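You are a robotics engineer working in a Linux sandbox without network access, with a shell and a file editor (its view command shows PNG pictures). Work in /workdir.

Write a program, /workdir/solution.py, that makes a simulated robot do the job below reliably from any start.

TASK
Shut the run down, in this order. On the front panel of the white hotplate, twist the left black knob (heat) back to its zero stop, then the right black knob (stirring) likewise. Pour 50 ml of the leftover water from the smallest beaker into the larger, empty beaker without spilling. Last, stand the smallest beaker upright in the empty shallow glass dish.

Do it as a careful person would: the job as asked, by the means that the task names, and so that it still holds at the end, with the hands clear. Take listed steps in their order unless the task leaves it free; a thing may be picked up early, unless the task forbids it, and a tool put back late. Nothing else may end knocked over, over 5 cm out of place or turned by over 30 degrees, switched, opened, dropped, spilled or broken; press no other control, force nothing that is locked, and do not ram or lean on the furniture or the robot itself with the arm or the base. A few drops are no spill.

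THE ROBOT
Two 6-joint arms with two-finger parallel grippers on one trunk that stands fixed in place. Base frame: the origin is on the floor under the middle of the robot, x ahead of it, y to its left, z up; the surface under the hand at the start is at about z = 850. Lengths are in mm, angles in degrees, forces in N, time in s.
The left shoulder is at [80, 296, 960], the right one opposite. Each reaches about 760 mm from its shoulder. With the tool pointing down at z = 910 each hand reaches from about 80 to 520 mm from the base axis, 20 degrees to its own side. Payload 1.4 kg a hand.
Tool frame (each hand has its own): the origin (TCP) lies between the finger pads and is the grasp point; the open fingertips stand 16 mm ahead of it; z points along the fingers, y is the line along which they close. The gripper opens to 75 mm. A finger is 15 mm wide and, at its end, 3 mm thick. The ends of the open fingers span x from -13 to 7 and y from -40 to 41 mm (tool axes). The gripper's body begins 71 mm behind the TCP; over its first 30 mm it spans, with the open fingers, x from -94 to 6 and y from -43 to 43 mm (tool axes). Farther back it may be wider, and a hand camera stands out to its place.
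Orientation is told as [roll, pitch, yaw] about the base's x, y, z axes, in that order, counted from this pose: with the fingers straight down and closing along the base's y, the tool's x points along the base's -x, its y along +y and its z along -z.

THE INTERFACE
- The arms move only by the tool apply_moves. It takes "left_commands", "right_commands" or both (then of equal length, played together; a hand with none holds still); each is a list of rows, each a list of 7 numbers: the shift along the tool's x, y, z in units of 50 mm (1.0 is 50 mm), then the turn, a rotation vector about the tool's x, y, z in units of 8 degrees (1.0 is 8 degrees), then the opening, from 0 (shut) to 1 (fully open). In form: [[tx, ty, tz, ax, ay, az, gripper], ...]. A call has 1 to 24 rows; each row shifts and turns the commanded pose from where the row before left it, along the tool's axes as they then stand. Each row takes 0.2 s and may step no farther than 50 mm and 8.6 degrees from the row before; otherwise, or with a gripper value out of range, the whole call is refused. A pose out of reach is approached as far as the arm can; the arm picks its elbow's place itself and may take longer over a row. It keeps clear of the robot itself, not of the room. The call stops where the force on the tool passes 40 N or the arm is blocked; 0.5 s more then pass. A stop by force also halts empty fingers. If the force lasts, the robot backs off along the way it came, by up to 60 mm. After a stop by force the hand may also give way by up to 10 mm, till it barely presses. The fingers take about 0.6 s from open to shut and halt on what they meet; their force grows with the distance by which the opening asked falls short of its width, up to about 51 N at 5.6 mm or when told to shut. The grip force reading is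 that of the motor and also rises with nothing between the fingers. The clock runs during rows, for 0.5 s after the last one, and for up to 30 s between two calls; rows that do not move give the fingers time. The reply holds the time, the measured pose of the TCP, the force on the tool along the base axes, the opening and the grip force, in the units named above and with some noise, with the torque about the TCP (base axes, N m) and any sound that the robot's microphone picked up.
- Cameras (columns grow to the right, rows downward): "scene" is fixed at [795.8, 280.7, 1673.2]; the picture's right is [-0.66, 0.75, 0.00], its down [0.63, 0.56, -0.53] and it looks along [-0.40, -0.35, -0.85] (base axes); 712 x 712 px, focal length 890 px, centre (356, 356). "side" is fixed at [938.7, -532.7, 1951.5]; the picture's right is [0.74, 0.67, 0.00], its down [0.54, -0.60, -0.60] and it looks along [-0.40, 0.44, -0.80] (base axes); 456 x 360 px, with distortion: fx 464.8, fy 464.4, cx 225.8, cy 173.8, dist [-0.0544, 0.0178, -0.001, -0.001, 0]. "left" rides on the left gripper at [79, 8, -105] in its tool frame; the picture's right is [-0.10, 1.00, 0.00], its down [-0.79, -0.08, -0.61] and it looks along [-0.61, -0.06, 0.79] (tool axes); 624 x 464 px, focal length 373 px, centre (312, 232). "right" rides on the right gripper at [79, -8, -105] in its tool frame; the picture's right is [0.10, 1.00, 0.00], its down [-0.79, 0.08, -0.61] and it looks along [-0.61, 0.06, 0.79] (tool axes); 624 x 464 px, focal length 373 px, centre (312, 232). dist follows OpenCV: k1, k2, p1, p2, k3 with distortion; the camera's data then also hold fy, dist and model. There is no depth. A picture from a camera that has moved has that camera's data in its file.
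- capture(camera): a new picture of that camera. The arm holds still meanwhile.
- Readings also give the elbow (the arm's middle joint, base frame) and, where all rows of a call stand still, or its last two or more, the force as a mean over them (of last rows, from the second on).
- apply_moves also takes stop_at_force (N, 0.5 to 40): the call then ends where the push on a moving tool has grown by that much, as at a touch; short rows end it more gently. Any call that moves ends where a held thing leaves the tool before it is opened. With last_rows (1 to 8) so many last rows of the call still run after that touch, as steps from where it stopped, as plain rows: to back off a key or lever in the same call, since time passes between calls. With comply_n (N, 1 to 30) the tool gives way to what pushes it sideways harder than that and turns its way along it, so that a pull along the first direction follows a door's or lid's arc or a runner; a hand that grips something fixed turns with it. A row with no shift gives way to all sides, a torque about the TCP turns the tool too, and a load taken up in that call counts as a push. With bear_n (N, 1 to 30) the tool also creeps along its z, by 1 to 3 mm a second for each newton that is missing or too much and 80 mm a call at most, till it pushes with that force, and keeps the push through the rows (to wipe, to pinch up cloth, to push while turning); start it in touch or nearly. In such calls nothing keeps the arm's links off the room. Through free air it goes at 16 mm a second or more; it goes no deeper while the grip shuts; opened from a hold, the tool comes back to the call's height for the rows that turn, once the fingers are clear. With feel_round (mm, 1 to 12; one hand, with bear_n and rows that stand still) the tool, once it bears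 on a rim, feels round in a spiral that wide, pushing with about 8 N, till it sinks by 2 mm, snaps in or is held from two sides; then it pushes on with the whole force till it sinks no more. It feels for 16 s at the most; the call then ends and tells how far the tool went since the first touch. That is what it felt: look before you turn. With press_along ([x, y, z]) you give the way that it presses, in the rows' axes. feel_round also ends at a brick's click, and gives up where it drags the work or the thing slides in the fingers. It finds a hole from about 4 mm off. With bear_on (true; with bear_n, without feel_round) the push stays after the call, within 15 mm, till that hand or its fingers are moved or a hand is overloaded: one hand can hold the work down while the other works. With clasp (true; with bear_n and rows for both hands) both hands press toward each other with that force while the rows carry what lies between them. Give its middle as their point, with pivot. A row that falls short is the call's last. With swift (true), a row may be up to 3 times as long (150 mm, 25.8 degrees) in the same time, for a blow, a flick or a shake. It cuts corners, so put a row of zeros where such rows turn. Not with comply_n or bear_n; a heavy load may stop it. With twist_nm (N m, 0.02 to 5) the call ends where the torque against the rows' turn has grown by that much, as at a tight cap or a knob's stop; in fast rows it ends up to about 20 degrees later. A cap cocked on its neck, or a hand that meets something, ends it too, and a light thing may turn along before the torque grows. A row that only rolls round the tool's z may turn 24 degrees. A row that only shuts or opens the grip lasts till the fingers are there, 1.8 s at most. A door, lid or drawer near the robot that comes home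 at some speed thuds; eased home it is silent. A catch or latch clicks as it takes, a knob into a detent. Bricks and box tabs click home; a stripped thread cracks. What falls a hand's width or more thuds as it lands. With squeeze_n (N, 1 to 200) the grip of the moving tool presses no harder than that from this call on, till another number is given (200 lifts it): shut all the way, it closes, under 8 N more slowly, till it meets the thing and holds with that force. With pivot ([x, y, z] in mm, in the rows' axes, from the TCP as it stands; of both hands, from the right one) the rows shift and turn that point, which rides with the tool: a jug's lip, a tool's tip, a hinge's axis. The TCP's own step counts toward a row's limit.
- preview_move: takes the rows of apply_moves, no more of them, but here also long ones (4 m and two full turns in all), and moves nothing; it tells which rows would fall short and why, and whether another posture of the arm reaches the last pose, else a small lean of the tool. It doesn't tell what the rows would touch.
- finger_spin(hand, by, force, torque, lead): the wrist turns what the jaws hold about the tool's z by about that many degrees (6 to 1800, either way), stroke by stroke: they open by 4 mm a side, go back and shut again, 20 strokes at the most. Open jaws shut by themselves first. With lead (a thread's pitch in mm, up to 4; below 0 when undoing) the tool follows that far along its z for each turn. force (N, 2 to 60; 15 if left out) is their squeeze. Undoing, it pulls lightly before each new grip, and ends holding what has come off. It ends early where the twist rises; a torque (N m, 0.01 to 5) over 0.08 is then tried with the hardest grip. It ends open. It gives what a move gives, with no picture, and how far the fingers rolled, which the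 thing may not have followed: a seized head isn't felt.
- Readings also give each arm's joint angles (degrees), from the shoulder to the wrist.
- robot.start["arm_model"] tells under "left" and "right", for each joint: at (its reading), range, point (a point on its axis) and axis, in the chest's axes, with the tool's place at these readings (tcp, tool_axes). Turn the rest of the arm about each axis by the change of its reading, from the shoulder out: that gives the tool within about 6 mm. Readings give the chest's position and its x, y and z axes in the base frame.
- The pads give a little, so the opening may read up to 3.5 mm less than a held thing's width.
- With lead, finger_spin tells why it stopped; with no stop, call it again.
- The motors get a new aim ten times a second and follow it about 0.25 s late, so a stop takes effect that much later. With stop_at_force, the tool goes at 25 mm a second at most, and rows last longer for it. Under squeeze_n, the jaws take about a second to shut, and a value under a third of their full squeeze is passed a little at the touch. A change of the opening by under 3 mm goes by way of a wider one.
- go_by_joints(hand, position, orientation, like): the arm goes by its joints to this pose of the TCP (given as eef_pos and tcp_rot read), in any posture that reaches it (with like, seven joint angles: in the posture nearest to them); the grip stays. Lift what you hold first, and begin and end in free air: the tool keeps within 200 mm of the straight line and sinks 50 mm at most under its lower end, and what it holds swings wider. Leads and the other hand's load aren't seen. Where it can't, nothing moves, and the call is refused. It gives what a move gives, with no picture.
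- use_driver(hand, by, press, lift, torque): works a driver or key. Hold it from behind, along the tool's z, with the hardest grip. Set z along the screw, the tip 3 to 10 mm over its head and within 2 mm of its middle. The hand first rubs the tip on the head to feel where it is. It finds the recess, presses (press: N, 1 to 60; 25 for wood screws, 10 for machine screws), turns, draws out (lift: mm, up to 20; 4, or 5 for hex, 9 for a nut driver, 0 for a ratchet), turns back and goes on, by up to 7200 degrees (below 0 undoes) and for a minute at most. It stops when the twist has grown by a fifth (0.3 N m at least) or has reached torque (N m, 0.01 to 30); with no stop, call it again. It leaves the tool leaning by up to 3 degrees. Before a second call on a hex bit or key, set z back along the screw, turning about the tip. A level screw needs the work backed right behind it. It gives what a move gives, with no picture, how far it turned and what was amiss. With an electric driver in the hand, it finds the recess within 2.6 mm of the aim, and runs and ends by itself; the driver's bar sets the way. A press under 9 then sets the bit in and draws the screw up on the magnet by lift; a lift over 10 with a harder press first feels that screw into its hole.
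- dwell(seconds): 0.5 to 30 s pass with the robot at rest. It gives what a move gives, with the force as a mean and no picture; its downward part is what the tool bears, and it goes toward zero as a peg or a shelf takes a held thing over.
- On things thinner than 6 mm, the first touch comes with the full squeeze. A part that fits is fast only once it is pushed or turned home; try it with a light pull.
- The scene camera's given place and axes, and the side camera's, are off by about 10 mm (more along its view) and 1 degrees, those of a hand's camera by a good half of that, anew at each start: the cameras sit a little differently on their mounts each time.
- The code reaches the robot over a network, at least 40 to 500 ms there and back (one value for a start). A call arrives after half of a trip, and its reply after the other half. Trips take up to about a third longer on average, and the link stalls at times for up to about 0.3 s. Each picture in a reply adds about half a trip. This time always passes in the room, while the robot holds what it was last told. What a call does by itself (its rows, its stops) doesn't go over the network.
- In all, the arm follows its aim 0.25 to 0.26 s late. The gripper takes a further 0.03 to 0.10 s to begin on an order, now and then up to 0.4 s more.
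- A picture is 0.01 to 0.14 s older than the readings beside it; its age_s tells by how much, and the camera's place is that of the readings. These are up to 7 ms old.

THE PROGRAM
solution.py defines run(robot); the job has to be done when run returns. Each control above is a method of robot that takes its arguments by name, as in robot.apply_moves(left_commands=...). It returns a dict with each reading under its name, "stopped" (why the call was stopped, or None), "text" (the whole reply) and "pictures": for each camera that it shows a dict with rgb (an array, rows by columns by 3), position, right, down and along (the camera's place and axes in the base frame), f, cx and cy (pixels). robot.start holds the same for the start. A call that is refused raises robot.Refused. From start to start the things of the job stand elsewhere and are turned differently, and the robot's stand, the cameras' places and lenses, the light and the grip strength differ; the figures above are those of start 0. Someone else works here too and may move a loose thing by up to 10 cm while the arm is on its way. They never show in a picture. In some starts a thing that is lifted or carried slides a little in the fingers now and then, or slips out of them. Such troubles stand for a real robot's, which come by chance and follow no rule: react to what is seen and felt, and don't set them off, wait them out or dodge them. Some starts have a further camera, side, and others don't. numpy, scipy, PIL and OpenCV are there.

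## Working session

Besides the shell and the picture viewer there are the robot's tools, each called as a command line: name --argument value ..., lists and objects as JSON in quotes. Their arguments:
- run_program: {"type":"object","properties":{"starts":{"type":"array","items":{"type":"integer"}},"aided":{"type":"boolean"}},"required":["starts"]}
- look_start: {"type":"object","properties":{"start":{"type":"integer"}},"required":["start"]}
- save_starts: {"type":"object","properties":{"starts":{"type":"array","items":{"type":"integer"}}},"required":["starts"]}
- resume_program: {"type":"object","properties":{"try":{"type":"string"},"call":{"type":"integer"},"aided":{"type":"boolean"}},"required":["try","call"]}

Start 0 reads:
clock: 0.0
left_eef_pos: [387.1, 222.6, 886.8]
left_tcp_rot: [-0.2, 0.1, 0.0]
left_force: [-0.2, 0.1, -0.1]
left_wrist_torque: [0.0, 0.01, 0.0]
left_width: 75.0
left_grip_force: 0.0
left_joint angles: [11.7, 26.2, 0.0, 93.6, 60.2, 89.8, 11.6]
left_elbow: [194.2, 272.1, 1197.1]
right_eef_pos: [394.6, -298.6, 885.9]
right_tcp_rot: [0.0, 0.4, 0.5]
right_force: [-1.3, 0.2, -0.1]
right_wrist_torque: [0.0, 0.01, 0.0]
right_width: 75.0
right_grip_force: 0.0
right_joint angles: [0.2, 26.6, 0.0, 93.3, 60.5, 90.0, -0.3]
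right_elbow: [198.1, -299.0, 1196.0]
chest position: [0.1, -0.1, 960.1]
chest axes: [[1.0, 0.0, 0.0], [0.0, 1.0, 0.0], [0.0, 0.0, 1.0]]
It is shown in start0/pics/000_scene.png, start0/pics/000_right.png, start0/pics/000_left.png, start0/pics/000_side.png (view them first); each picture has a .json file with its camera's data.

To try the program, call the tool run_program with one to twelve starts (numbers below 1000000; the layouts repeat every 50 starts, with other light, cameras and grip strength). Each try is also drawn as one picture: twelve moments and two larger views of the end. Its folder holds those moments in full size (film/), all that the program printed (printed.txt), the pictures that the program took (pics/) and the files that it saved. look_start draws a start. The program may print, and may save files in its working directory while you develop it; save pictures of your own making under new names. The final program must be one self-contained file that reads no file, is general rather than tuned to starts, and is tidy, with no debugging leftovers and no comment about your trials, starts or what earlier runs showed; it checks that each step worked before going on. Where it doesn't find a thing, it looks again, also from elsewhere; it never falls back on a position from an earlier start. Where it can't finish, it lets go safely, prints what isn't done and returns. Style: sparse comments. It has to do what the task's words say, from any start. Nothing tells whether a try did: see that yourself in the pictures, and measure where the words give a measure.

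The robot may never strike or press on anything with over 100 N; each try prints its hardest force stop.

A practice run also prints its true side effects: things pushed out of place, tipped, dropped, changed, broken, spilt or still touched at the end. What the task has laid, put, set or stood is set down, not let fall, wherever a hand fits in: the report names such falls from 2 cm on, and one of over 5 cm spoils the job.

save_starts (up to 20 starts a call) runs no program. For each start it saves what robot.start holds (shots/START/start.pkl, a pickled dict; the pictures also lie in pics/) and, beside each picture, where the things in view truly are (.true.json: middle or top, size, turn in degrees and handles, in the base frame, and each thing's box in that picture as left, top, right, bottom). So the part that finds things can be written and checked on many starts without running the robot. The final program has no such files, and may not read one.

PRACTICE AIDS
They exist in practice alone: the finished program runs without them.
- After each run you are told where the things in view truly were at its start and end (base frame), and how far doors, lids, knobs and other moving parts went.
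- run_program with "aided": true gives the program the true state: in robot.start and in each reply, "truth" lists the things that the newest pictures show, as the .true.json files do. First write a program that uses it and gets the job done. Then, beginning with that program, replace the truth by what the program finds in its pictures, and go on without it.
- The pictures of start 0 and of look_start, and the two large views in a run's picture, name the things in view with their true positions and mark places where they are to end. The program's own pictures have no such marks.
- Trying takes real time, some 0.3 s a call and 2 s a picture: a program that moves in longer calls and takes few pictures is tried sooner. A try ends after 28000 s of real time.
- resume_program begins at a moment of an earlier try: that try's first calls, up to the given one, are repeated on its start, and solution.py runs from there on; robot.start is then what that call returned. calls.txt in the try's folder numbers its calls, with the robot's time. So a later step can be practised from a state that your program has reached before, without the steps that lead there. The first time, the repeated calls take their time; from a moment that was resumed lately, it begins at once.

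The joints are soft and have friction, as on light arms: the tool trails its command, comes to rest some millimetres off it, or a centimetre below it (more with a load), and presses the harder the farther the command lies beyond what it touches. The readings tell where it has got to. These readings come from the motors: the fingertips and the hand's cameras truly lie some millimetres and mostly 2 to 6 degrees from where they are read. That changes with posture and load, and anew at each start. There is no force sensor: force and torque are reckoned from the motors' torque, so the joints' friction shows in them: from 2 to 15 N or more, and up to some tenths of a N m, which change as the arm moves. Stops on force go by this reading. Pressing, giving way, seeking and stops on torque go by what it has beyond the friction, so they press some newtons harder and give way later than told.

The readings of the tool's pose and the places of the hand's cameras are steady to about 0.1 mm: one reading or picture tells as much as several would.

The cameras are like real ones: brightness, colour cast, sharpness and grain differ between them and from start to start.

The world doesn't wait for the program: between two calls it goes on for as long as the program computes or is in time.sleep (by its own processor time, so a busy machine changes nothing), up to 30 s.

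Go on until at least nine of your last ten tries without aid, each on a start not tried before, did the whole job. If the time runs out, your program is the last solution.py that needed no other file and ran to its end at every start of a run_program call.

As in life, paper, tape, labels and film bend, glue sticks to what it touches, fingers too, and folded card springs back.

```bash
cd /workdir; ls -laR . | head -60; nproc; free -g; python3 -c "import numpy, scipy, cv2, PIL; print(numpy.__version__, scipy.__version__, cv2.__version__, PIL.__version__)"; python3 --version
```

```text
.:
total 16
drwxr-xr-x  4 agent agent 4096 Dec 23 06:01 .
drwxr-xr-x 22 root  root  4096 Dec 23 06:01 ..
drwxr-xr-x  2 agent agent 4096 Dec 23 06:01 pics
drwxr-xr-x  3 agent agent 4096 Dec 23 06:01 start0

./pics:
total 8
drwxr-xr-x 2 agent agent 4096 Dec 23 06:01 .
drwxr-xr-x 4 agent agent 4096 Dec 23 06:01 ..

./start0:
total 12
drwxr-xr-x 3 agent agent 4096 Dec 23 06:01 .
drwxr-xr-x 4 agent agent 4096 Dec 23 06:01 ..
drwxr-xr-x 2 agent agent 4096 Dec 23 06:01 pics

./start0/pics:
total 1692
drwxr-xr-x 2 agent agent   4096 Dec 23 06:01 .
drwxr-xr-x 3 agent agent   4096 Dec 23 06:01 ..
-rw-r--r-- 1 agent agent    197 Jan  1  1970 000_left.json
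-rw-r--r-- 1 agent agent 379851 Jan  1  1970 000_left.png
-rw-r--r-- 1 agent agent    195 Jan  1  1970 000_right.json
-rw-r--r-- 1 agent agent 354530 Jan  1  1970 000_right.png
-rw-r--r-- 1 agent agent    196 Jan  1  1970 000_scene.json
-rw-r--r-- 1 agent agent 705307 Jan  1  1970 000_scene.png
-rw-r--r-- 1 agent agent    272 Jan  1  1970 000_side.json
-rw-r--r-- 1 agent agent 261884 Jan  1  1970 000_side.png
2
               total        used        free      shared  buff/cache   available
Mem:               3           0           3           0           0           3
Swap:              0           0           0
2.3.5 1.16.1 4.12.0 12.3.0
Python 3.13.15
```

View /workdir/start0/pics/000_scene.png

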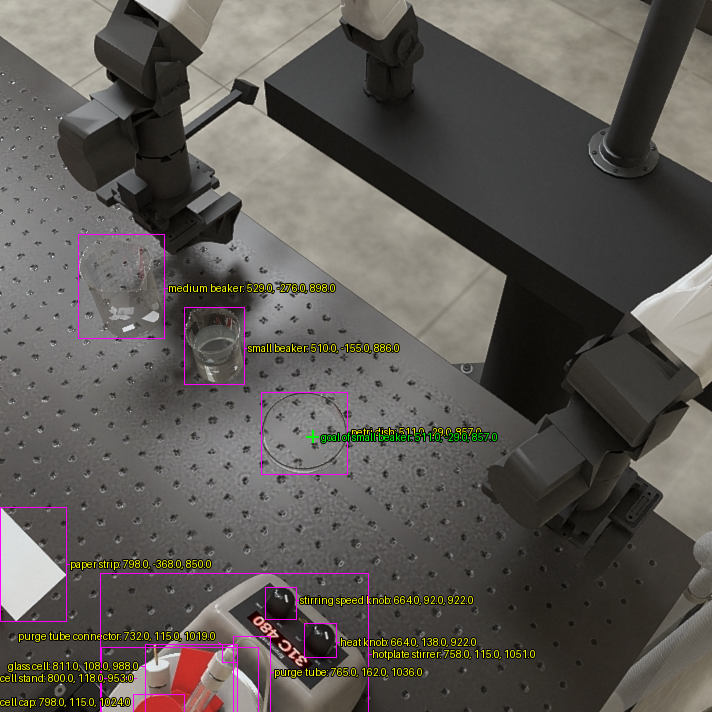

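View /workdir/start0/pics/000_right.png

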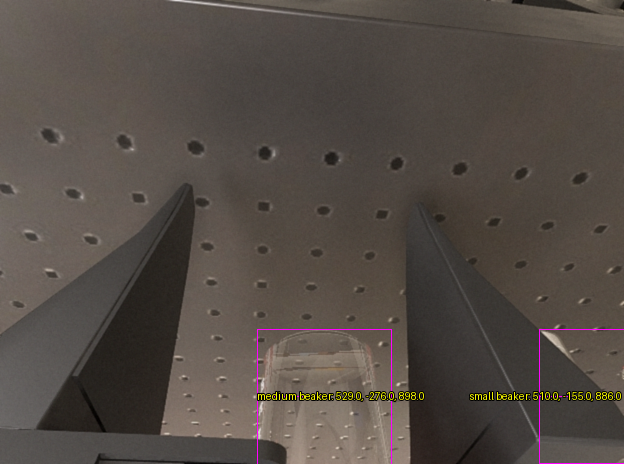

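View /workdir/start0/pics/000_left.png

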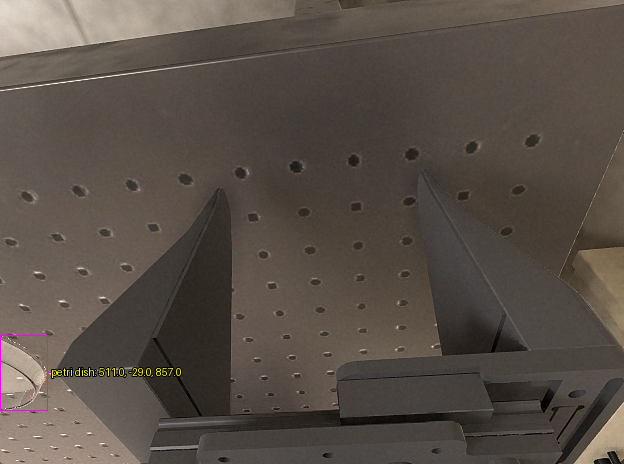

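View /workdir/start0/pics/000_side.png

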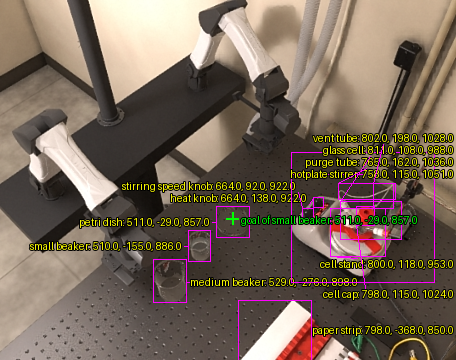

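save_starts --starts '[0,1,2,3,4,5,6,7,8,9,10,11,12,13,14,15,16,17,18,19]'

```text
shots/0: start.pkl, pics/000_scene.true.json, pics/000_right.true.json, pics/000_left.true.json, pics/000_side.true.json
shots/1: start.pkl, pics/000_scene.true.json, pics/000_right.true.json, pics/000_left.true.json, pics/000_side.true.json
shots/2: start.pkl, pics/000_scene.true.json, pics/000_right.true.json, pics/000_left.true.json, pics/000_side.true.json
shots/3: start.pkl, pics/000_scene.true.json, pics/000_right.true.json, pics/000_left.true.json, pics/000_side.true.json
shots/4: start.pkl, pics/000_scene.true.json, pics/000_right.true.json, pics/000_left.true.json, pics/000_side.true.json
shots/5: start.pkl, pics/000_scene.true.json, pics/000_right.true.json, pics/000_left.true.json, pics/000_side.true.json
shots/6: start.pkl, pics/000_scene.true.json, pics/000_right.true.json, pics/000_left.true.json, pics/000_side.true.json
shots/7: start.pkl, pics/000_scene.true.json, pics/000_right.true.json, pics/000_left.true.json, pics/000_side.true.json
shots/8: start.pkl, pics/000_scene.true.json, pics/000_right.true.json, pics/000_left.true.json, pics/000_side.true.json
shots/9: start.pkl, pics/000_scene.true.json, pics/000_right.true.json, pics/000_left.true.json, pics/000_side.true.json
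shots/10: start.pkl, pics/000_scene.true.json, pics/000_right.true.json, pics/000_left.true.json, pics/000_side.true.json
shots/11: start.pkl, pics/000_scene.true.json, pics/000_right.true.json, pics/000_left.true.json, pics/000_side.true.json
shots/12: start.pkl, pics/000_scene.true.json, pics/000_right.true.json, pics/000_left.true.json, pics/000_side.true.json
shots/13: start.pkl, pics/000_scene.true.json, pics/000_right.true.json, pics/000_left.true.json, pics/000_side.true.json
shots/14: start.pkl, pics/000_scene.true.json, pics/000_right.true.json, pics/000_left.true.json, pics/000_side.true.json
shots/15: start.pkl, pics/000_scene.true.json, pics/000_right.true.json, pics/000_left.true.json, pics/000_side.true.json
shots/16: start.pkl, pics/000_scene.true.json, pics/000_right.true.json, pics/000_left.true.json, pics/000_side.true.json
shots/17: start.pkl, pics/000_scene.true.json, pics/000_right.true.json, pics/000_left.true.json, pics/000_side.true.json
shots/18: start.pkl, pics/000_scene.true.json, pics/000_right.true.json, pics/000_left.true.json, pics/000_side.true.json
shots/19: start.pkl, pics/000_scene.true.json, pics/000_right.true.json, pics/000_left.true.json, pics/000_side.true.json
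```

```bash
cd /workdir; cat start0/pics/*.json; ls -R shots | head -40
```

```text
{"position": [308.9, 231.1, 992.1], "right": [0.0983, 0.9952, -0.0029], "down": [0.7885, -0.0762, 0.6103], "along": [0.6072, -0.0622, -0.7922], "f": 373.1, "cx": 312.0, "cy": 232.0, "age_s": 0.048}{"position": [316.4, -307.1, 991.6], "right": [-0.1068, 0.9943, 0.0024], "down": [0.7921, 0.0836, 0.6047], "along": [0.601, 0.0665, -0.7965], "f": 373.1, "cx": 312.0, "cy": 232.0, "age_s": 0.034}{"position": [795.8, 280.7, 1673.2], "right": [-0.6626, 0.7489, 0.0], "down": [0.6333, 0.5603, -0.5339], "along": [-0.3998, -0.3538, -0.8456], "f": 890.4, "cx": 356.0, "cy": 356.0, "age_s": 0.085}{"position": [938.7, -532.7, 1951.5], "right": [0.7442, 0.668, 0.0], "down": [0.5365, -0.5977, -0.5958], "along": [-0.398, 0.4434, -0.8031], "f": 464.8, "cx": 225.8, "cy": 173.8, "fy": 464.4, "dist": [-0.0544, 0.0178, -0.001, -0.001, 0], "model": "radial", "age_s": 0.089}shots:
0
1
10
11
12
13
14
15
16
17
18
19
2
3
4
5
6
7
8
9

shots/0:
pics
start.pkl

shots/0/pics:
000_left.json
000_left.png
000_left.true.json
000_right.json
000_right.png
000_right.true.json
000_scene.json
000_scene.png
000_scene.true.json
000_side.json
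000_side.png
000_side.true.json
```

```bash
cd /workdir; cat shots/0/pics/000_scene.true.json; echo; cat shots/0/pics/000_side.true.json; echo; python3 -c "
import pickle
d=pickle.load(open('shots/0/start.pkl','rb'))
for k,v in d.items():
    if k=='pictures':
        for c,p in v.items(): print(c,{a:(b if a!='rgb' else b.shape) for a,b in p.items()})
    else: print(k,repr(v))
"
```

```text
{"time_s": 0.0, "things": [{"name": "heat knob", "centre": [664.0, 138.0, 922.0], "handles": [[663.0, 138.0, 924.0]], "moves": "turns", "axis": [0.57, 0.0, -0.82], "pivot": [669.0, 138.0, 915.0], "now": 90.0, "shut_open": [0.0, 280.0], "box": [304, 623, 336, 657]}, {"name": "stirring speed knob", "centre": [664.0, 92.0, 922.0], "handles": [[663.0, 92.0, 924.0]], "moves": "turns", "axis": [0.57, 0.0, -0.82], "pivot": [669.0, 92.0, 915.0], "now": 90.0, "shut_open": [0.0, 280.0], "box": [265, 587, 296, 619]}, {"name": "small beaker", "centre": [510.0, -155.0, 886.0], "size": [56.0, 54.0, 71.0], "yaw": -95.0, "tilt": 0, "foot_top_z": [850.0, 921.0], "box": [184, 307, 244, 384]}, {"name": "medium beaker", "centre": [529.0, -276.0, 898.0], "size": [74.0, 72.0, 96.0], "yaw": 82.0, "tilt": 0, "foot_top_z": [850.0, 946.0], "box": [78, 234, 164, 338]}, {"name": "petri dish", "centre": [511.0, -29.0, 857.0], "size": [88.0, 88.0, 14.0], "yaw": 8.0, "tilt": 0, "foot_top_z": [850.0, 864.0], "box": [261, 392, 347, 474]}, {"name": "purge tube connector", "centre": [732.0, 115.0, 1019.0], "size": [8.0, 13.0, 12.0], "yaw": -90.0, "tilt": 0, "foot_top_z": [1012.0, 1025.0], "box": [222, 644, 237, 662]}, {"name": "hotplate stirrer", "centre": [758.0, 115.0, 1051.0], "size": [154.0, 232.0, 402.0], "yaw": -90.0, "tilt": 0, "foot_top_z": [850.0, 1252.0], "box": [100, 573, 368, 712]}, {"name": "paper strip",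 "centre": [798.0, -368.0, 850.0], "corners": [[827.0, -640.0, 850.0], [826.0, -96.0, 850.0], [768.0, -96.0, 850.0], [769.0, -640.0, 850.0]], "top_z": 851.0, "own_corners": [[768.0, -96.0, 850.0], [769.0, -640.0, 850.0], [827.0, -640.0, 850.0], [826.0, -96.0, 850.0]], "lies_open": 1.0, "box": [0, 507, 66, 621]}, {"name": "purge tube", "centre": [765.0, 162.0, 1036.0], "corners": [[815.0, 179.0, 1109.0], [815.0, 179.0, 1109.0], [715.0, 132.0, 1029.0], [727.0, 115.0, 1023.0]], "top_z": 1109.0, "box": [233, 636, 270, 712]}, {"name": "cell stand", "centre": [800.0, 118.0, 953.0], "size": [133.0, 134.0, 20.0], "yaw": -90.0, "tilt": 0, "foot_top_z": [943.0, 963.0], "box": [101, 647, 258, 712]}, {"name": "glass cell", "centre": [811.0, 108.0, 988.0], "size": [78.0, 162.0, 85.0], "yaw": -90.0, "tilt": 0, "foot_top_z": [945.0, 1030.0], "box": [145, 644, 237, 712]}, {"name": "vent tube", "centre": [802.0, 198.0, 1028.0], "corners": [[798.0, 157.0, 1006.0], [800.0, 218.0, 1013.0], [800.0, 218.0, 1004.0], [798.0, 157.0, 1006.0]], "top_z": 1109.0}, {"name": "cell cap", "centre": [798.0, 115.0, 1024.0], "size": [36.0, 36.0, 25.0], "yaw": -90.0, "tilt": 0, "foot_top_z": [1011.0, 1036.0], "box": [133, 694, 184, 712]}]}
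{"time_s": 0.0, "things": [{"name": "heat knob", "centre": [664.0, 138.0, 922.0], "handles": [[663.0, 138.0, 924.0]], "moves": "turns", "axis": [0.57, 0.0, -0.82], "pivot": [669.0, 138.0, 915.0], "now": 90.0, "shut_open": [0.0, 280.0], "box": [313, 197, 323, 207]}, {"name": "stirring speed knob", "centre": [664.0, 92.0, 922.0], "handles": [[663.0, 92.0, 924.0]], "moves": "turns", "axis": [0.57, 0.0, -0.82], "pivot": [669.0, 92.0, 915.0], "now": 90.0, "shut_open": [0.0, 280.0], "box": [302, 208, 313, 218]}, {"name": "small beaker", "centre": [510.0, -155.0, 886.0], "size": [56.0, 54.0, 71.0], "yaw": -95.0, "tilt": 0, "foot_top_z": [850.0, 921.0], "box": [188, 230, 210, 261]}, {"name": "medium beaker", "centre": [529.0, -276.0, 898.0], "size": [74.0, 72.0, 96.0], "yaw": 82.0, "tilt": 0, "foot_top_z": [850.0, 946.0], "box": [153, 259, 186, 302]}, {"name": "petri dish", "centre": [511.0, -29.0, 857.0], "size": [88.0, 88.0, 14.0], "yaw": 8.0, "tilt": 0, "foot_top_z": [850.0, 864.0], "box": [216, 206, 249, 237]}, {"name": "purge tube connector", "centre": [732.0, 115.0, 1019.0], "size": [8.0, 13.0, 12.0], "yaw": -90.0, "tilt": 0, "foot_top_z": [1012.0, 1025.0]}, {"name": "hotplate stirrer", "centre": [758.0, 115.0, 1051.0], "size": [154.0, 232.0, 402.0], "yaw": -90.0, "tilt": 0, "foot_top_z": [850.0, 1252.0], "box": [291, 152, 434, 282]}, {"name": "paper strip", "centre": [798.0, -368.0, 850.0], "corners": [[827.0, -640.0, 850.0], [826.0, -96.0, 850.0], [768.0, -96.0, 850.0], [769.0, -640.0, 850.0]], "top_z": 851.0, "own_corners": [[768.0, -96.0, 850.0], [769.0, -640.0, 850.0], [827.0, -640.0, 850.0], [826.0, -96.0, 850.0]], "lies_open": 1.0, "box": [238, 300, 311, 363]}, {"name": "purge tube", "centre": [765.0, 162.0, 1036.0], "corners": [[815.0, 179.0, 1109.0], [815.0, 179.0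, 1109.0], [715.0, 132.0, 1029.0], [727.0, 115.0, 1023.0]], "top_z": 1109.0, "box": [338, 183, 395, 199]}, {"name": "cell stand", "centre": [800.0, 118.0, 953.0], "size": [133.0, 134.0, 20.0], "yaw": -90.0, "tilt": 0, "foot_top_z": [943.0, 963.0], "box": [330, 208, 385, 256]}, {"name": "glass cell", "centre": [811.0, 108.0, 988.0], "size": [78.0, 162.0, 85.0], "yaw": -90.0, "tilt": 0, "foot_top_z": [945.0, 1030.0], "box": [340, 201, 401, 239]}, {"name": "vent tube", "centre": [802.0, 198.0, 1028.0], "corners": [[798.0, 157.0, 1006.0], [800.0, 218.0, 1013.0], [800.0, 218.0, 1004.0], [798.0, 157.0, 1006.0]], "top_z": 1109.0, "box": [373, 183, 393, 208]}, {"name": "cell cap", "centre": [798.0, 115.0, 1024.0], "size": [36.0, 36.0, 25.0], "yaw": -90.0, "tilt": 0, "foot_top_z": [1011.0, 1036.0], "box": [356, 206, 374, 225]}]}
stopped None
text 'clock: 0.0\nleft_eef_pos: [387.1, 222.6, 886.8]\nleft_tcp_rot: [-0.2, 0.1, 0.0]\nleft_force: [-0.2, 0.1, -0.1]\nleft_wrist_torque: [0.0, 0.01, 0.0]\nleft_width: 75.0\nleft_grip_force: 0.0\nleft_joint angles: [11.7, 26.2, 0.0, 93.6, 60.2, 89.8, 11.6]\nleft_elbow: [194.2, 272.1, 1197.1]\nright_eef_pos: [394.6, -298.6, 885.9]\nright_tcp_rot: [0.0, 0.4, 0.5]\nright_force: [-1.3, 0.2, -0.1]\nright_wrist_torque: [0.0, 0.01, 0.0]\nright_width: 75.0\nright_grip_force: 0.0\nright_joint angles: [0.2, 26.6, 0.0, 93.3, 60.5, 90.0, -0.3]\nright_elbow: [198.1, -299.0, 1196.0]\nchest position: [0.1, -0.1, 960.1]\nchest axes: [[1.0, 0.0, 0.0], [0.0, 1.0, 0.0], [0.0, 0.0, 1.0]]'
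clock 0.0
left_eef_pos [387.1, 222.6, 886.8]
left_tcp_rot [-0.2, 0.1, 0.0]
left_force [-0.2, 0.1, -0.1]
left_wrist_torque [0.0, 0.01, 0.0]
left_width 75.0
left_grip_force 0.0
left_joint angles [11.7, 26.2, 0.0, 93.6, 60.2, 89.8, 11.6]
left_elbow [194.2, 272.1, 1197.1]
right_eef_pos [394.6, -298.6, 885.9]
right_tcp_rot [0.0, 0.4, 0.5]
right_force [-1.3, 0.2, -0.1]
right_wrist_torque [0.0, 0.01, 0.0]
right_width 75.0
right_grip_force 0.0
right_joint angles [0.2, 26.6, 0.0, 93.3, 60.5, 90.0, -0.3]
right_elbow [198.1, -299.0, 1196.0]
chest position [0.1, -0.1, 960.1]
chest axes [[1.0, 0.0, 0.0], [0.0, 1.0, 0.0], [0.0, 0.0, 1.0]]
scene {'position': array([ 795.8,  280.7, 1673.2]), 'right': array([-0.6626,  0.7489,  0.    ]), 'down': array([ 0.6333,  0.5603, -0.5339]), 'along': array([-0.3998, -0.3538, -0.8456]), 'f': 890.4, 'cx': 356.0, 'cy': 356.0, 'age_s': 0.085, 'rgb': (712, 712, 3)}
right {'position': array([ 316.4, -307.1,  991.6]), 'right': array([-0.1068,  0.9943,  0.0024]), 'down': array([0.7921, 0.0836, 0.6047]), 'along': array([ 0.601 ,  0.0665, -0.7965]), 'f': 373.1, 'cx': 312.0, 'cy': 232.0, 'age_s': 0.034, 'rgb': (464, 624, 3)}
left {'position': array([308.9, 231.1, 992.1]), 'right': array([ 0.0983,  0.9952, -0.0029]), 'down': array([ 0.7885, -0.0762,  0.6103]), 'along': array([ 0.6072, -0.0622, -0.7922]), 'f': 373.1, 'cx': 312.0, 'cy': 232.0, 'age_s': 0.048, 'rgb': (464, 624, 3)}
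side {'position': array([ 938.7, -532.7, 1951.5]), 'right': array([0.7442, 0.668 , 0.    ]), 'down': array([ 0.5365, -0.5977, -0.5958]), 'along': array([-0.398 ,  0.4434, -0.8031]), 'f': 464.8, 'cx': 225.8, 'cy': 173.8, 'fy': 464.4, 'dist': array([-0.0544,  0.0178, -0.001 , -0.001 ,  0.    ]), 'model': 'radial', 'age_s': 0.089, 'rgb': (360, 456, 3)}
arm_model {'left': {'at': [11.68, 26.25, 0.0, 93.58, 60.18, 89.78, 11.64], 'range': [[-148.0, 173.0], [-88.0, 118.0], [0.0, 0.0], [2.0, 175.0], [-88.0, 88.0], [2.0, 178.0], [-118.0, 118.0]], 'point': [[60.0, 300.0, -40.9], [79.6, 295.9, 0.0], [79.6, 295.9, 0.0], [193.9, 272.3, 236.8], [431.3, 223.2, 167.0], [470.0, 215.3, 93.0], [431.2, 223.1, 57.7]], 'axis': [[0.0, 0.0, -1.0], [0.2024, 0.9793, 0.0], [0.0, 0.0, 0.0], [0.2024, 0.9793, 0.0], [0.2024, 0.9793, 0.0], [0.9793, -0.2024, -0.0002], [0.001, 0.0038, 1.0]], 'slides': [False, False, False, False, False, False, False], 'tcp': [387.1, 222.7, -73.3], 'tool_axes': [[-1.0, 0.0006, 0.001], [0.0006, 1.0, -0.0038], [-0.001, -0.0038, -1.0]]}, 'right': {'at': [0.24, 26.62, 0.0, 93.28, 60.55, 89.97, -0.3], 'range': [[-148.0, 173.0], [-88.0, 118.0], [0.0, 0.0], [2.0, 175.0], [-88.0, 88.0], [2.0, 178.0], [-118.0, 118.0]], 'point': [[60.0, -300.0, -40.9], [80.0, -299.9, 0.0], [80.0, -299.9, 0.0], [198.3, -299.4, 236.0], [440.6, -298.4, 165.9], [479.5, -298.2, 91.6], [439.7, -298.4, 56.6]], 'axis': [[0.0, 0.0, 1.0], [-0.0042, 1.0, 0.0], [0.0, 0.0, 0.0], [-0.0042, 1.0, 0.0], [-0.0042, 1.0, 0.0], [-1.0, -0.0042, 0.0078], [-0.0078, 0.0006, -1.0]], 'slides': [False, False, False, False, False, False, False], 'tcp': [394.7, -298.7, -74.1], 'tool_axes': [[-0.9999, -0.0095, 0.0078], [-0.0095, 1.0, 0.0006], [-0.0078, 0.0006, -1.0]]}}
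```

save_starts --starts '[20,21,22,23,24,25,26,27,28,29,30,31,32,33,34,35,36,37,38,39]'

```text
shots/20: start.pkl, pics/000_scene.true.json, pics/000_right.true.json, pics/000_left.true.json, pics/000_side.true.json
shots/21: start.pkl, pics/000_scene.true.json, pics/000_right.true.json, pics/000_left.true.json, pics/000_side.true.json
shots/22: start.pkl, pics/000_scene.true.json, pics/000_right.true.json, pics/000_left.true.json, pics/000_side.true.json
shots/23: start.pkl, pics/000_scene.true.json, pics/000_right.true.json, pics/000_left.true.json, pics/000_side.true.json
shots/24: start.pkl, pics/000_scene.true.json, pics/000_right.true.json, pics/000_left.true.json, pics/000_side.true.json
shots/25: start.pkl, pics/000_scene.true.json, pics/000_right.true.json, pics/000_left.true.json, pics/000_side.true.json
shots/26: start.pkl, pics/000_scene.true.json, pics/000_right.true.json, pics/000_left.true.json, pics/000_side.true.json
shots/27: start.pkl, pics/000_scene.true.json, pics/000_right.true.json, pics/000_left.true.json, pics/000_side.true.json
shots/28: start.pkl, pics/000_scene.true.json, pics/000_right.true.json, pics/000_left.true.json, pics/000_side.true.json
shots/29: start.pkl, pics/000_scene.true.json, pics/000_right.true.json, pics/000_left.true.json, pics/000_side.true.json
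shots/30: start.pkl, pics/000_scene.true.json, pics/000_right.true.json, pics/000_left.true.json, pics/000_side.true.json
shots/31: start.pkl, pics/000_scene.true.json, pics/000_right.true.json, pics/000_left.true.json, pics/000_side.true.json
shots/32: start.pkl, pics/000_scene.true.json, pics/000_right.true.json, pics/000_left.true.json, pics/000_side.true.json
shots/33: start.pkl, pics/000_scene.true.json, pics/000_right.true.json, pics/000_left.true.json, pics/000_side.true.json
shots/34: start.pkl, pics/000_scene.true.json, pics/000_right.true.json, pics/000_left.true.json, pics/000_side.true.json
shots/35: start.pkl, pics/000_scene.true.json, pics/000_right.true.json, pics/000_left.true.json, pics/000_side.true.json
shots/36: start.pkl, pics/000_scene.true.json, pics/000_right.true.json, pics/000_left.true.json, pics/000_side.true.json
shots/37: start.pkl, pics/000_scene.true.json, pics/000_right.true.json, pics/000_left.true.json, pics/000_side.true.json
shots/38: start.pkl, pics/000_scene.true.json, pics/000_right.true.json, pics/000_left.true.json, pics/000_side.true.json
shots/39: start.pkl, pics/000_scene.true.json, pics/000_right.true.json, pics/000_left.true.json, pics/000_side.true.json
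```

```bash
cd /workdir; mkdir -p dev; cat > dev/tab.py <<'E'
import json,pickle,glob,numpy as np
for s in range(40):
    d=pickle.load(open(f'shots/{s}/start.pkl','rb'))
    T={}
    for f in glob.glob(f'shots/{s}/pics/*.true.json'):
        for t in json.load(open(f))['things']: T.setdefault(t['name'],t)
    g=lambda n,k:T.get(n,{}).get(k)
    i=lambda v:[int(x) for x in v] if v else None
    print(s,'H',i(g('heat knob','centre')),g('heat knob','now'),g('heat knob','axis'),'S',i(g('stirring speed knob','centre')),g('stirring speed knob','now'),'sb',i(g('small beaker','centre')),g('small beaker','yaw'),'mb',i(g('medium beaker','centre')),g('medium beaker','yaw'),'pd',i(g('petri dish','centre')))
print()
for s in range(40):
    d=pickle.load(open(f'shots/{s}/start.pkl','rb'))
    T={}
    for f in glob.glob(f'shots/{s}/pics/*.true.json'):
        for t in json.load(open(f))['things']: T.setdefault(t['name'],t)
    g=lambda n,k:T.get(n,{}).get(k)
    p=d['pictures']['scene']
    print(s,d['left_eef_pos'],d['right_eef_pos'],p['position'],p['along'].round(2),p['f'],p['rgb'].shape,g('small beaker','size'),g('medium beaker','size'),g('petri dish','size'),len(T), list(d['pictures'])[3:], d['pictures']['left']['f'])
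E
python3 dev/tab.py
```

```text
0 H [664, 138, 922] 90.0 [0.57, 0.0, -0.82] S [664, 92, 922] 90.0 sb [510, -155, 886] -95.0 mb [529, -276, 898] 82.0 pd [511, -29, 857]
1 H [714, 138, 922] 90.0 [0.57, 0.0, -0.82] S [714, 92, 922] 90.0 sb [572, -84, 886] 124.0 mb [612, -279, 898] 41.0 pd [467, 102, 857]
2 H [614, 188, 922] 90.0 [0.57, 0.0, -0.82] S [614, 142, 922] 90.0 sb [445, -19, 886] 65.0 mb [494, -251, 898] -166.0 pd [464, 204, 857]
3 H [614, 188, 922] 90.0 [0.57, 0.0, -0.82] S [614, 142, 922] 90.0 sb [406, -36, 886] -168.0 mb [455, -207, 898] -131.0 pd [418, 245, 857]
4 H [614, 238, 922] 90.0 [0.57, 0.0, -0.82] S [614, 192, 922] 90.0 sb [515, 14, 886] 37.0 mb [501, -197, 898] -64.0 pd [384, 56, 857]
5 H [714, 188, 922] 90.0 [0.57, 0.0, -0.82] S [714, 142, 922] 90.0 sb [544, -1, 886] 129.0 mb [613, -159, 898] 103.0 pd [514, 202, 857]
6 H [714, 188, 922] 90.0 [0.57, 0.0, -0.82] S [714, 142, 922] 90.0 sb [530, -64, 886] -139.0 mb [594, -173, 898] 58.0 pd [459, 72, 857]
7 H [664, 188, 922] 90.0 [0.57, 0.0, -0.82] S [664, 142, 922] 90.0 sb [480, -76, 886] 96.0 mb [512, -248, 898] 108.0 pd [535, 172, 857]
8 H [714, 238, 922] 90.0 [0.57, 0.0, -0.82] S [714, 192, 922] 90.0 sb [659, 74, 886] 132.0 mb [613, -181, 898] 125.0 pd [579, 282, 857]
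9 H [714, 188, 922] 90.0 [0.57, 0.0, -0.82] S [714, 142, 922] 90.0 sb [525, -80, 886] 12.0 mb [513, -177, 898] -78.0 pd [601, 151, 857]
10 H [614, 188, 922] 90.0 [0.57, 0.0, -0.82] S [614, 142, 922] 90.0 sb [466, -24, 886] -156.0 mb [450, -207, 898] 125.0 pd [524, 192, 857]
11 H [664, 138, 922] 90.0 [0.57, 0.0, -0.82] S [664, 92, 922] 90.0 sb [527, 32, 886] 8.0 mb [536, -228, 898] 105.0 pd [477, -80, 857]
12 H [664, 238, 922] 90.0 [0.57, 0.0, -0.82] S [664, 192, 922] 90.0 sb [590, 171, 886] 39.0 mb [481, -78, 898] -64.0 pd [418, 180, 857]
13 H [664, 138, 922] 90.0 [0.57, 0.0, -0.82] S [664, 92, 922] 90.0 sb [556, -86, 886] -24.0 mb [599, -244, 898] 159.0 pd [398, 67, 857]
14 H [714, 138, 922] 90.0 [0.57, 0.0, -0.82] S [714, 92, 922] 90.0 sb [520, -74, 886] -70.0 mb [621, -208, 898] 72.0 pd [514, 144, 857]
15 H [714, 238, 922] 90.0 [0.57, 0.0, -0.82] S [714, 192, 922] 90.0 sb [579, 17, 886] -78.0 mb [513, -96, 898] -96.0 pd [463, 194, 857]
16 H [664, 138, 922] 90.0 [0.57, 0.0, -0.82] S [664, 92, 922] 90.0 sb [543, -57, 886] 89.0 mb [471, -155, 898] 32.0 pd [548, 53, 857]
17 H [614, 188, 922] 90.0 [0.57, 0.0, -0.82] S [614, 142, 922] 90.0 sb [522, -1, 886] 90.0 mb [484, -94, 898] -58.0 pd [418, 83, 857]
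18 H [664, 188, 922] 90.0 [0.57, 0.0, -0.82] S [664, 142, 922] 90.0 sb [570, 131, 886] 37.0 mb [472, -91, 898] -1.0 pd [420, 50, 857]
19 H [664, 188, 922] 90.0 [0.57, 0.0, -0.82] S [664, 142, 922] 90.0 sb [590, 119, 886] -156.0 mb [574, -264, 898] -111.0 pd [392, 201, 857]
20 H [714, 188, 922] 90.0 [0.57, 0.0, -0.82] S [714, 142, 922] 90.0 sb [617, 112, 886] 24.0 mb [599, -110, 898] -52.0 pd [473, 210, 857]
21 H [664, 138, 922] 90.0 [0.57, 0.0, -0.82] S [664, 92, 922] 90.0 sb [511, -22, 886] -14.0 mb [556, -265, 898] -138.0 pd [382, -46, 857]
22 H [664, 188, 922] 90.0 [0.57, 0.0, -0.82] S [664, 142, 922] 90.0 sb [579, -85, 886] 42.0 mb [524, -194, 898] 71.0 pd [411, -31, 857]
23 H [664, 138, 922] 90.0 [0.57, 0.0, -0.82] S [664, 92, 922] 90.0 sb [488, -153, 886] 110.0 mb [536, -287, 898] -67.0 pd [427, 33, 857]
24 H [714, 188, 922] 90.0 [0.57, 0.0, -0.82] S [714, 142, 922] 90.0 sb [594, -46, 886] -63.0 mb [584, -215, 898] 34.0 pd [579, 93, 857]
25 H [614, 188, 922] 90.0 [0.57, 0.0, -0.82] S [614, 142, 922] 90.0 sb [469, -56, 886] -161.0 mb [431, -197, 898] -150.0 pd [368, 91, 857]
26 H [664, 138, 922] 90.0 [0.57, 0.0, -0.82] S [664, 92, 922] 90.0 sb [494, -144, 886] 115.0 mb [586, -41, 898] -175.0 pd [444, 18, 857]
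27 H [714, 238, 922] 90.0 [0.57, 0.0, -0.82] S [714, 192, 922] 90.0 sb [631, 107, 886] 18.0 mb [638, -50, 898] -110.0 pd [440, 116, 857]
28 H [664, 138, 922] 90.0 [0.57, 0.0, -0.82] S [664, 92, 922] 90.0 sb [573, 80, 886] 39.0 mb [513, -280, 898] 77.0 pd [461, -33, 857]
29 H [714, 188, 922] 90.0 [0.57, 0.0, -0.82] S [714, 142, 922] 90.0 sb [640, 16, 886] -14.0 mb [565, -127, 898] -174.0 pd [565, 190, 857]
30 H [664, 138, 922] 90.0 [0.57, 0.0, -0.82] S [664, 92, 922] 90.0 sb [481, -50, 886] 86.0 mb [512, -187, 898] -11.0 pd [578, 89, 857]
31 H [664, 188, 922] 90.0 [0.57, 0.0, -0.82] S [664, 142, 922] 90.0 sb [462, 0, 886] 90.0 mb [556, -139, 898] -72.0 pd [466, 126, 857]
32 H [714, 188, 922] 90.0 [0.57, 0.0, -0.82] S [714, 142, 922] 90.0 sb [603, 24, 886] 3.0 mb [598, -247, 898] 153.0 pd [439, 201, 857]
33 H [714, 188, 922] 90.0 [0.57, 0.0, -0.82] S [714, 142, 922] 90.0 sb [566, 114, 886] -86.0 mb [556, -144, 898] 106.0 pd [519, -9, 857]
34 H [664, 188, 922] 90.0 [0.57, 0.0, -0.82] S [664, 142, 922] 90.0 sb [552, -20, 886] 78.0 mb [489, -129, 898] -162.0 pd [446, 12, 857]
35 H [714, 188, 922] 90.0 [0.57, 0.0, -0.82] S [714, 142, 922] 90.0 sb [631, -36, 886] -49.0 mb [535, -99, 898] -104.0 pd [589, 225, 857]
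36 H [664, 138, 922] 90.0 [0.57, 0.0, -0.82] S [664, 92, 922] 90.0 sb [579, 67, 886] -117.0 mb [486, -186, 898] -124.0 pd [460, 54, 857]
37 H [664, 138, 922] 90.0 [0.57, 0.0, -0.82] S [664, 92, 922] 90.0 sb [583, 73, 886] 13.0 mb [518, -237, 898] -46.0 pd [414, 18, 857]
38 H [664, 188, 922] 90.0 [0.57, 0.0, -0.82] S [664, 142, 922] 90.0 sb [503, -15, 886] 163.0 mb [585, -168, 898] 34.0 pd [417, 132, 857]
39 H [664, 188, 922] 90.0 [0.57, 0.0, -0.82] S [664, 142, 922] 90.0 sb [503, -122, 886] 131.0 mb [594, -216, 898] -4.0 pd [448, 42, 857]

0 [387.1, 222.6, 886.8] [394.6, -298.6, 885.9] [ 795.8  280.7 1673.2] [-0.4  -0.35 -0.85] 890.4 (712, 712, 3) [56.0, 54.0, 71.0] [74.0, 72.0, 96.0] [88.0, 88.0, 14.0] 13 ['side'] 373.1
1 [306.0, 298.0, 885.5] [399.1, -302.8, 884.5] [ 887.1  322.7 1695.5] [-0.41 -0.38 -0.83] 839.9 (712, 712, 3) [56.0, 54.0, 71.0] [74.0, 72.0, 96.0] [88.0, 88.0, 14.0] 6 ['side'] 373.1
2 [397.0, 299.1, 885.6] [306.6, -300.2, 884.6] [ 502.9 -479.6 1676.4] [-0.12  0.57 -0.81] 725.5 (712, 712, 3) [56.0, 54.0, 71.0] [74.0, 72.0, 96.0] [88.0, 88.0, 14.0] 15 ['side'] 373.1
3 [397.2, 301.9, 884.7] [305.5, -299.3, 884.2] [ 873.8  -87.7 1691. ] [-0.59  0.15 -0.8 ] 883.8 (712, 712, 3) [56.0, 54.0, 71.0] [74.0, 72.0, 96.0] [88.0, 88.0, 14.0] 16 ['side'] 373.1
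4 [393.5, 300.2, 893.1] [398.0, -302.7, 885.7] [ 940.6   83.9 1627.4] [-0.65 -0.06 -0.76] 789.5 (712, 712, 3) [56.0, 54.0, 71.0] [74.0, 72.0, 96.0] [88.0, 88.0, 14.0] 15 ['side'] 373.1
5 [396.7, 300.3, 884.7] [397.2, -302.9, 884.4] [ 757.1 -448.  1671.4] [-0.27  0.56 -0.78] 859.5 (712, 712, 3) [56.0, 54.0, 71.0] [74.0, 72.0, 96.0] [88.0, 88.0, 14.0] 8 ['side'] 373.1
6 [393.2, 302.2, 890.9] [397.7, -302.5, 884.6] [ 750.6 -557.3 1551. ] [-0.3   0.7  -0.65] 818.6 (712, 712, 3) [56.0, 54.0, 71.0] [74.0, 72.0, 96.0] [88.0, 88.0, 14.0] 8 ['side'] 373.1
7 [398.0, 299.6, 886.1] [303.7, -298.1, 884.5] [ 616.2 -634.1 1541.5] [-0.21  0.74 -0.63] 768.7 (712, 712, 3) [56.0, 54.0, 71.0] [74.0, 72.0, 96.0] [88.0, 88.0, 14.0] 13 ['side'] 373.1
8 [397.0, 301.1, 886.1] [397.8, -300.9, 884.5] [ 866.9 -541.  1562.8] [-0.33  0.7  -0.64] 812.1 (712, 712, 3) [56.0, 54.0, 71.0] [74.0, 72.0, 96.0] [88.0, 88.0, 14.0] 8 ['side'] 373.1
9 [395.8, 297.1, 886.1] [397.2, -302.9, 884.2] [ 882.2  321.5 1683.2] [-0.44 -0.33 -0.83] 891.2 (712, 712, 3) [56.0, 54.0, 71.0] [74.0, 72.0, 96.0] [88.0, 88.0, 14.0] 7 ['side'] 373.1
10 [396.9, 297.2, 884.9] [304.3, -300.2, 884.3] [ 784.9 -596.3 1455.2] [-0.47  0.72 -0.52] 877.8 (712, 712, 3) [56.0, 54.0, 71.0] [74.0, 72.0, 96.0] [88.0, 88.0, 14.0] 14 ['side'] 373.1
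11 [388.4, 221.5, 887.5] [399.1, -299.7, 885.9] [ 728.1 -531.8 1564.2] [-0.33  0.64 -0.7 ] 791.5 (712, 712, 3) [56.0, 54.0, 71.0] [74.0, 72.0, 96.0] [88.0, 88.0, 14.0] 13 ['side'] 373.1
12 [394.9, 300.1, 887.7] [396.6, -302.9, 884.5] [ 838.1 -279.3 1695.5] [-0.41  0.47 -0.78] 978.1 (712, 712, 3) [56.0, 54.0, 71.0] [74.0, 72.0, 96.0] [88.0, 88.0, 14.0] 13 ['side'] 373.1
13 [385.2, 225.4, 891.0] [397.6, -297.8, 884.4] [ 799.3 -451.6 1631.4] [-0.35  0.53 -0.77] 727.5 (712, 712, 3) [56.0, 54.0, 71.0] [74.0, 72.0, 96.0] [88.0, 88.0, 14.0] 14 ['side'] 373.1
14 [303.1, 298.0, 890.6] [397.3, -299.8, 885.2] [ 555.1 -588.8 1643.3] [-0.09  0.68 -0.73] 843.2 (712, 712, 3) [56.0, 54.0, 71.0] [74.0, 72.0, 96.0] [88.0, 88.0, 14.0] 6 ['side'] 373.1
15 [398.0, 299.7, 884.9] [397.2, -300.4, 884.4] [ 552.1 -539.2 1661. ] [-0.09  0.71 -0.69] 955.1 (712, 712, 3) [56.0, 54.0, 71.0] [74.0, 72.0, 96.0] [88.0, 88.0, 14.0] 8 ['side'] 373.1
16 [388.1, 221.8, 885.5] [397.2, -298.3, 884.3] [ 788.9 -623.2 1445.5] [-0.39  0.76 -0.52] 859.0 (712, 712, 3) [56.0, 54.0, 71.0] [74.0, 72.0, 96.0] [88.0, 88.0, 14.0] 13 ['side'] 373.1
17 [397.8, 299.9, 885.5] [397.0, -299.8, 884.1] [ 229.  -422.8 1706.8] [ 0.16  0.54 -0.83] 684.4 (712, 712, 3) [56.0, 54.0, 71.0] [74.0, 72.0, 96.0] [88.0, 88.0, 14.0] 15 ['side'] 373.1
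18 [399.5, 297.1, 885.6] [397.5, -302.4, 884.1] [  52.7 -568.6 1979.6] [ 0.28  0.52 -0.81] 978.1 (712, 712, 3) [56.0, 54.0, 71.0] [74.0, 72.0, 96.0] [88.0, 88.0, 14.0] 15 ['side'] 373.1
19 [398.4, 299.3, 886.2] [397.9, -300.3, 884.5] [1055.5 -788.7 1656.8] [-0.49  0.67 -0.56] 978.1 (712, 712, 3) [56.0, 54.0, 71.0] [74.0, 72.0, 96.0] [88.0, 88.0, 14.0] 14 ['side'] 373.1
20 [397.5, 300.4, 885.3] [397.3, -302.9, 884.4] [ 235.7 -560.2 1578.6] [ 0.25  0.68 -0.69] 668.5 (712, 712, 3) [56.0, 54.0, 71.0] [74.0, 72.0, 96.0] [88.0, 88.0, 14.0] 7 ['side'] 373.1
21 [386.8, 219.3, 886.2] [398.4, -300.9, 884.4] [ 964.8  266.2 1524.4] [-0.61 -0.39 -0.69] 818.0 (712, 712, 3) [56.0, 54.0, 71.0] [74.0, 72.0, 96.0] [88.0, 88.0, 14.0] 14 ['side'] 373.1
22 [396.8, 299.9, 885.5] [398.9, -299.6, 884.9] [ 967.  -761.4 1698.7] [-0.45  0.67 -0.59] 978.1 (712, 712, 3) [56.0, 54.0, 71.0] [74.0, 72.0, 96.0] [88.0, 88.0, 14.0] 14 ['side'] 373.1
23 [387.2, 222.1, 885.0] [396.9, -298.6, 884.2] [ 995.  -322.3 1519.1] [-0.66  0.39 -0.64] 836.2 (712, 712, 3) [56.0, 54.0, 71.0] [74.0, 72.0, 96.0] [88.0, 88.0, 14.0] 14 ['side'] 373.1
24 [398.5, 297.8, 885.7] [397.3, -303.0, 884.5] [ 802.  -588.4 1545.4] [-0.31  0.71 -0.63] 811.7 (712, 712, 3) [56.0, 54.0, 71.0] [74.0, 72.0, 96.0] [88.0, 88.0, 14.0] 8 ['side'] 373.1
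25 [398.2, 300.3, 884.7] [396.0, -300.2, 876.2] [ 803.3 -422.4 1571.6] [-0.46  0.57 -0.68] 859.7 (712, 712, 3) [56.0, 54.0, 71.0] [74.0, 72.0, 96.0] [88.0, 88.0, 14.0] 14 ['side'] 373.1
26 [388.7, 224.0, 885.8] [397.7, -298.1, 884.6] [ 677.  -512.2 1603.3] [-0.3   0.64 -0.71] 860.1 (712, 712, 3) [56.0, 54.0, 71.0] [74.0, 72.0, 96.0] [88.0, 88.0, 14.0] 13 ['side'] 373.1
27 [396.2, 298.9, 885.8] [394.1, -302.1, 884.3] [ 191.1 -420.9 1714.1] [ 0.29  0.53 -0.8 ] 660.0 (712, 712, 3) [56.0, 54.0, 71.0] [74.0, 72.0, 96.0] [88.0, 88.0, 14.0] 9 ['side'] 373.1
28 [387.2, 220.5, 885.2] [306.0, -299.8, 884.0] [ 513.1 -591.3 1607.9] [-0.1   0.68 -0.73] 730.4 (712, 712, 3) [56.0, 54.0, 71.0] [74.0, 72.0, 96.0] [88.0, 88.0, 14.0] 13 ['side'] 373.1
29 [396.3, 300.3, 885.4] [397.2, -303.2, 883.2] [ 411.6 -458.5 1721.7] [ 0.09  0.63 -0.77] 942.7 (712, 712, 3) [56.0, 54.0, 71.0] [74.0, 72.0, 96.0] [88.0, 88.0, 14.0] 8 ['side'] 373.1
30 [388.2, 221.7, 885.8] [399.0, -301.5, 884.2] [ 841.7 -424.8 1585.5] [-0.45  0.55 -0.7 ] 882.3 (712, 712, 3) [56.0, 54.0, 71.0] [74.0, 72.0, 96.0] [88.0, 88.0, 14.0] 15 ['side'] 373.1
31 [397.4, 299.5, 885.0] [398.0, -296.7, 884.4] [ 563.4 -672.8 1448. ] [-0.17  0.86 -0.49] 920.3 (712, 712, 3) [56.0, 54.0, 71.0] [74.0, 72.0, 96.0] [88.0, 88.0, 14.0] 13 ['side'] 373.1
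32 [396.3, 297.8, 884.3] [398.8, -298.2, 884.0] [ 930.5 -511.3 1470.2] [-0.46  0.67 -0.59] 753.4 (712, 712, 3) [56.0, 54.0, 71.0] [74.0, 72.0, 96.0] [88.0, 88.0, 14.0] 8 ['side'] 373.1
33 [397.9, 302.3, 885.3] [397.2, -298.5, 884.4] [ 961.3 -275.7 1648.1] [-0.53  0.42 -0.74] 957.2 (712, 712, 3) [56.0, 54.0, 71.0] [74.0, 72.0, 96.0] [88.0, 88.0, 14.0] 7 ['side'] 373.1
34 [396.3, 300.8, 885.6] [396.2, -302.6, 884.4] [ 145.1 -421.3 1668.3] [ 0.37  0.6  -0.71] 913.2 (712, 712, 3) [56.0, 54.0, 71.0] [74.0, 72.0, 96.0] [88.0, 88.0, 14.0] 14 ['side'] 373.1
35 [397.7, 299.5, 884.8] [397.1, -299.2, 884.4] [1022.6 -377.2 1581.1] [-0.57  0.53 -0.63] 978.1 (712, 712, 3) [56.0, 54.0, 71.0] [74.0, 72.0, 96.0] [88.0, 88.0, 14.0] 7 ['side'] 373.1
36 [389.4, 221.1, 887.0] [398.5, -299.2, 885.3] [ 967.8 -219.  1571.8] [-0.66  0.33 -0.68] 978.1 (712, 712, 3) [56.0, 54.0, 71.0] [74.0, 72.0, 96.0] [88.0, 88.0, 14.0] 14 ['side'] 373.1
37 [388.7, 222.1, 885.9] [306.3, -298.9, 884.1] [ 164.8 -465.5 1657. ] [ 0.31  0.55 -0.78] 668.5 (712, 712, 3) [56.0, 54.0, 71.0] [74.0, 72.0, 96.0] [88.0, 88.0, 14.0] 13 ['side'] 373.1
38 [393.8, 300.3, 890.4] [398.4, -297.6, 884.4] [ 936.   306.5 1567.8] [-0.56 -0.38 -0.74] 899.0 (712, 712, 3) [56.0, 54.0, 71.0] [74.0, 72.0, 96.0] [88.0, 88.0, 14.0] 15 ['side'] 373.1
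39 [395.2, 301.4, 888.3] [397.9, -301.8, 884.4] [ 827.3  355.1 1647. ] [-0.42 -0.41 -0.81] 866.8 (712, 712, 3) [56.0, 54.0, 71.0] [74.0, 72.0, 96.0] [88.0, 88.0, 14.0] 14 ['side'] 373.1
```

```bash
cd /workdir; cat > dev/mont.py <<'E'
import pickle,numpy as np,cv2,sys
for k in range(0,40,12):
    ims=[]
    for s in range(k,min(k+12,40)):
        d=pickle.load(open(f'shots/{s}/start.pkl','rb'))
        im=cv2.resize(d['pictures']['scene']['rgb'],(480,480),interpolation=cv2.INTER_AREA)
        cv2.putText(im,str(s),(5,25),0,0.8,(255,255,0),2)
        ims.append(im)
    while len(ims)<12: ims.append(np.zeros_like(ims[0]))
    M=np.vstack([np.hstack(ims[i:i+4]) for i in range(0,12,4)])
    cv2.imwrite(f'dev/mont{k}.png',M[:,:,::-1])
E
python3 dev/mont.py
```

```text
(no output)
```

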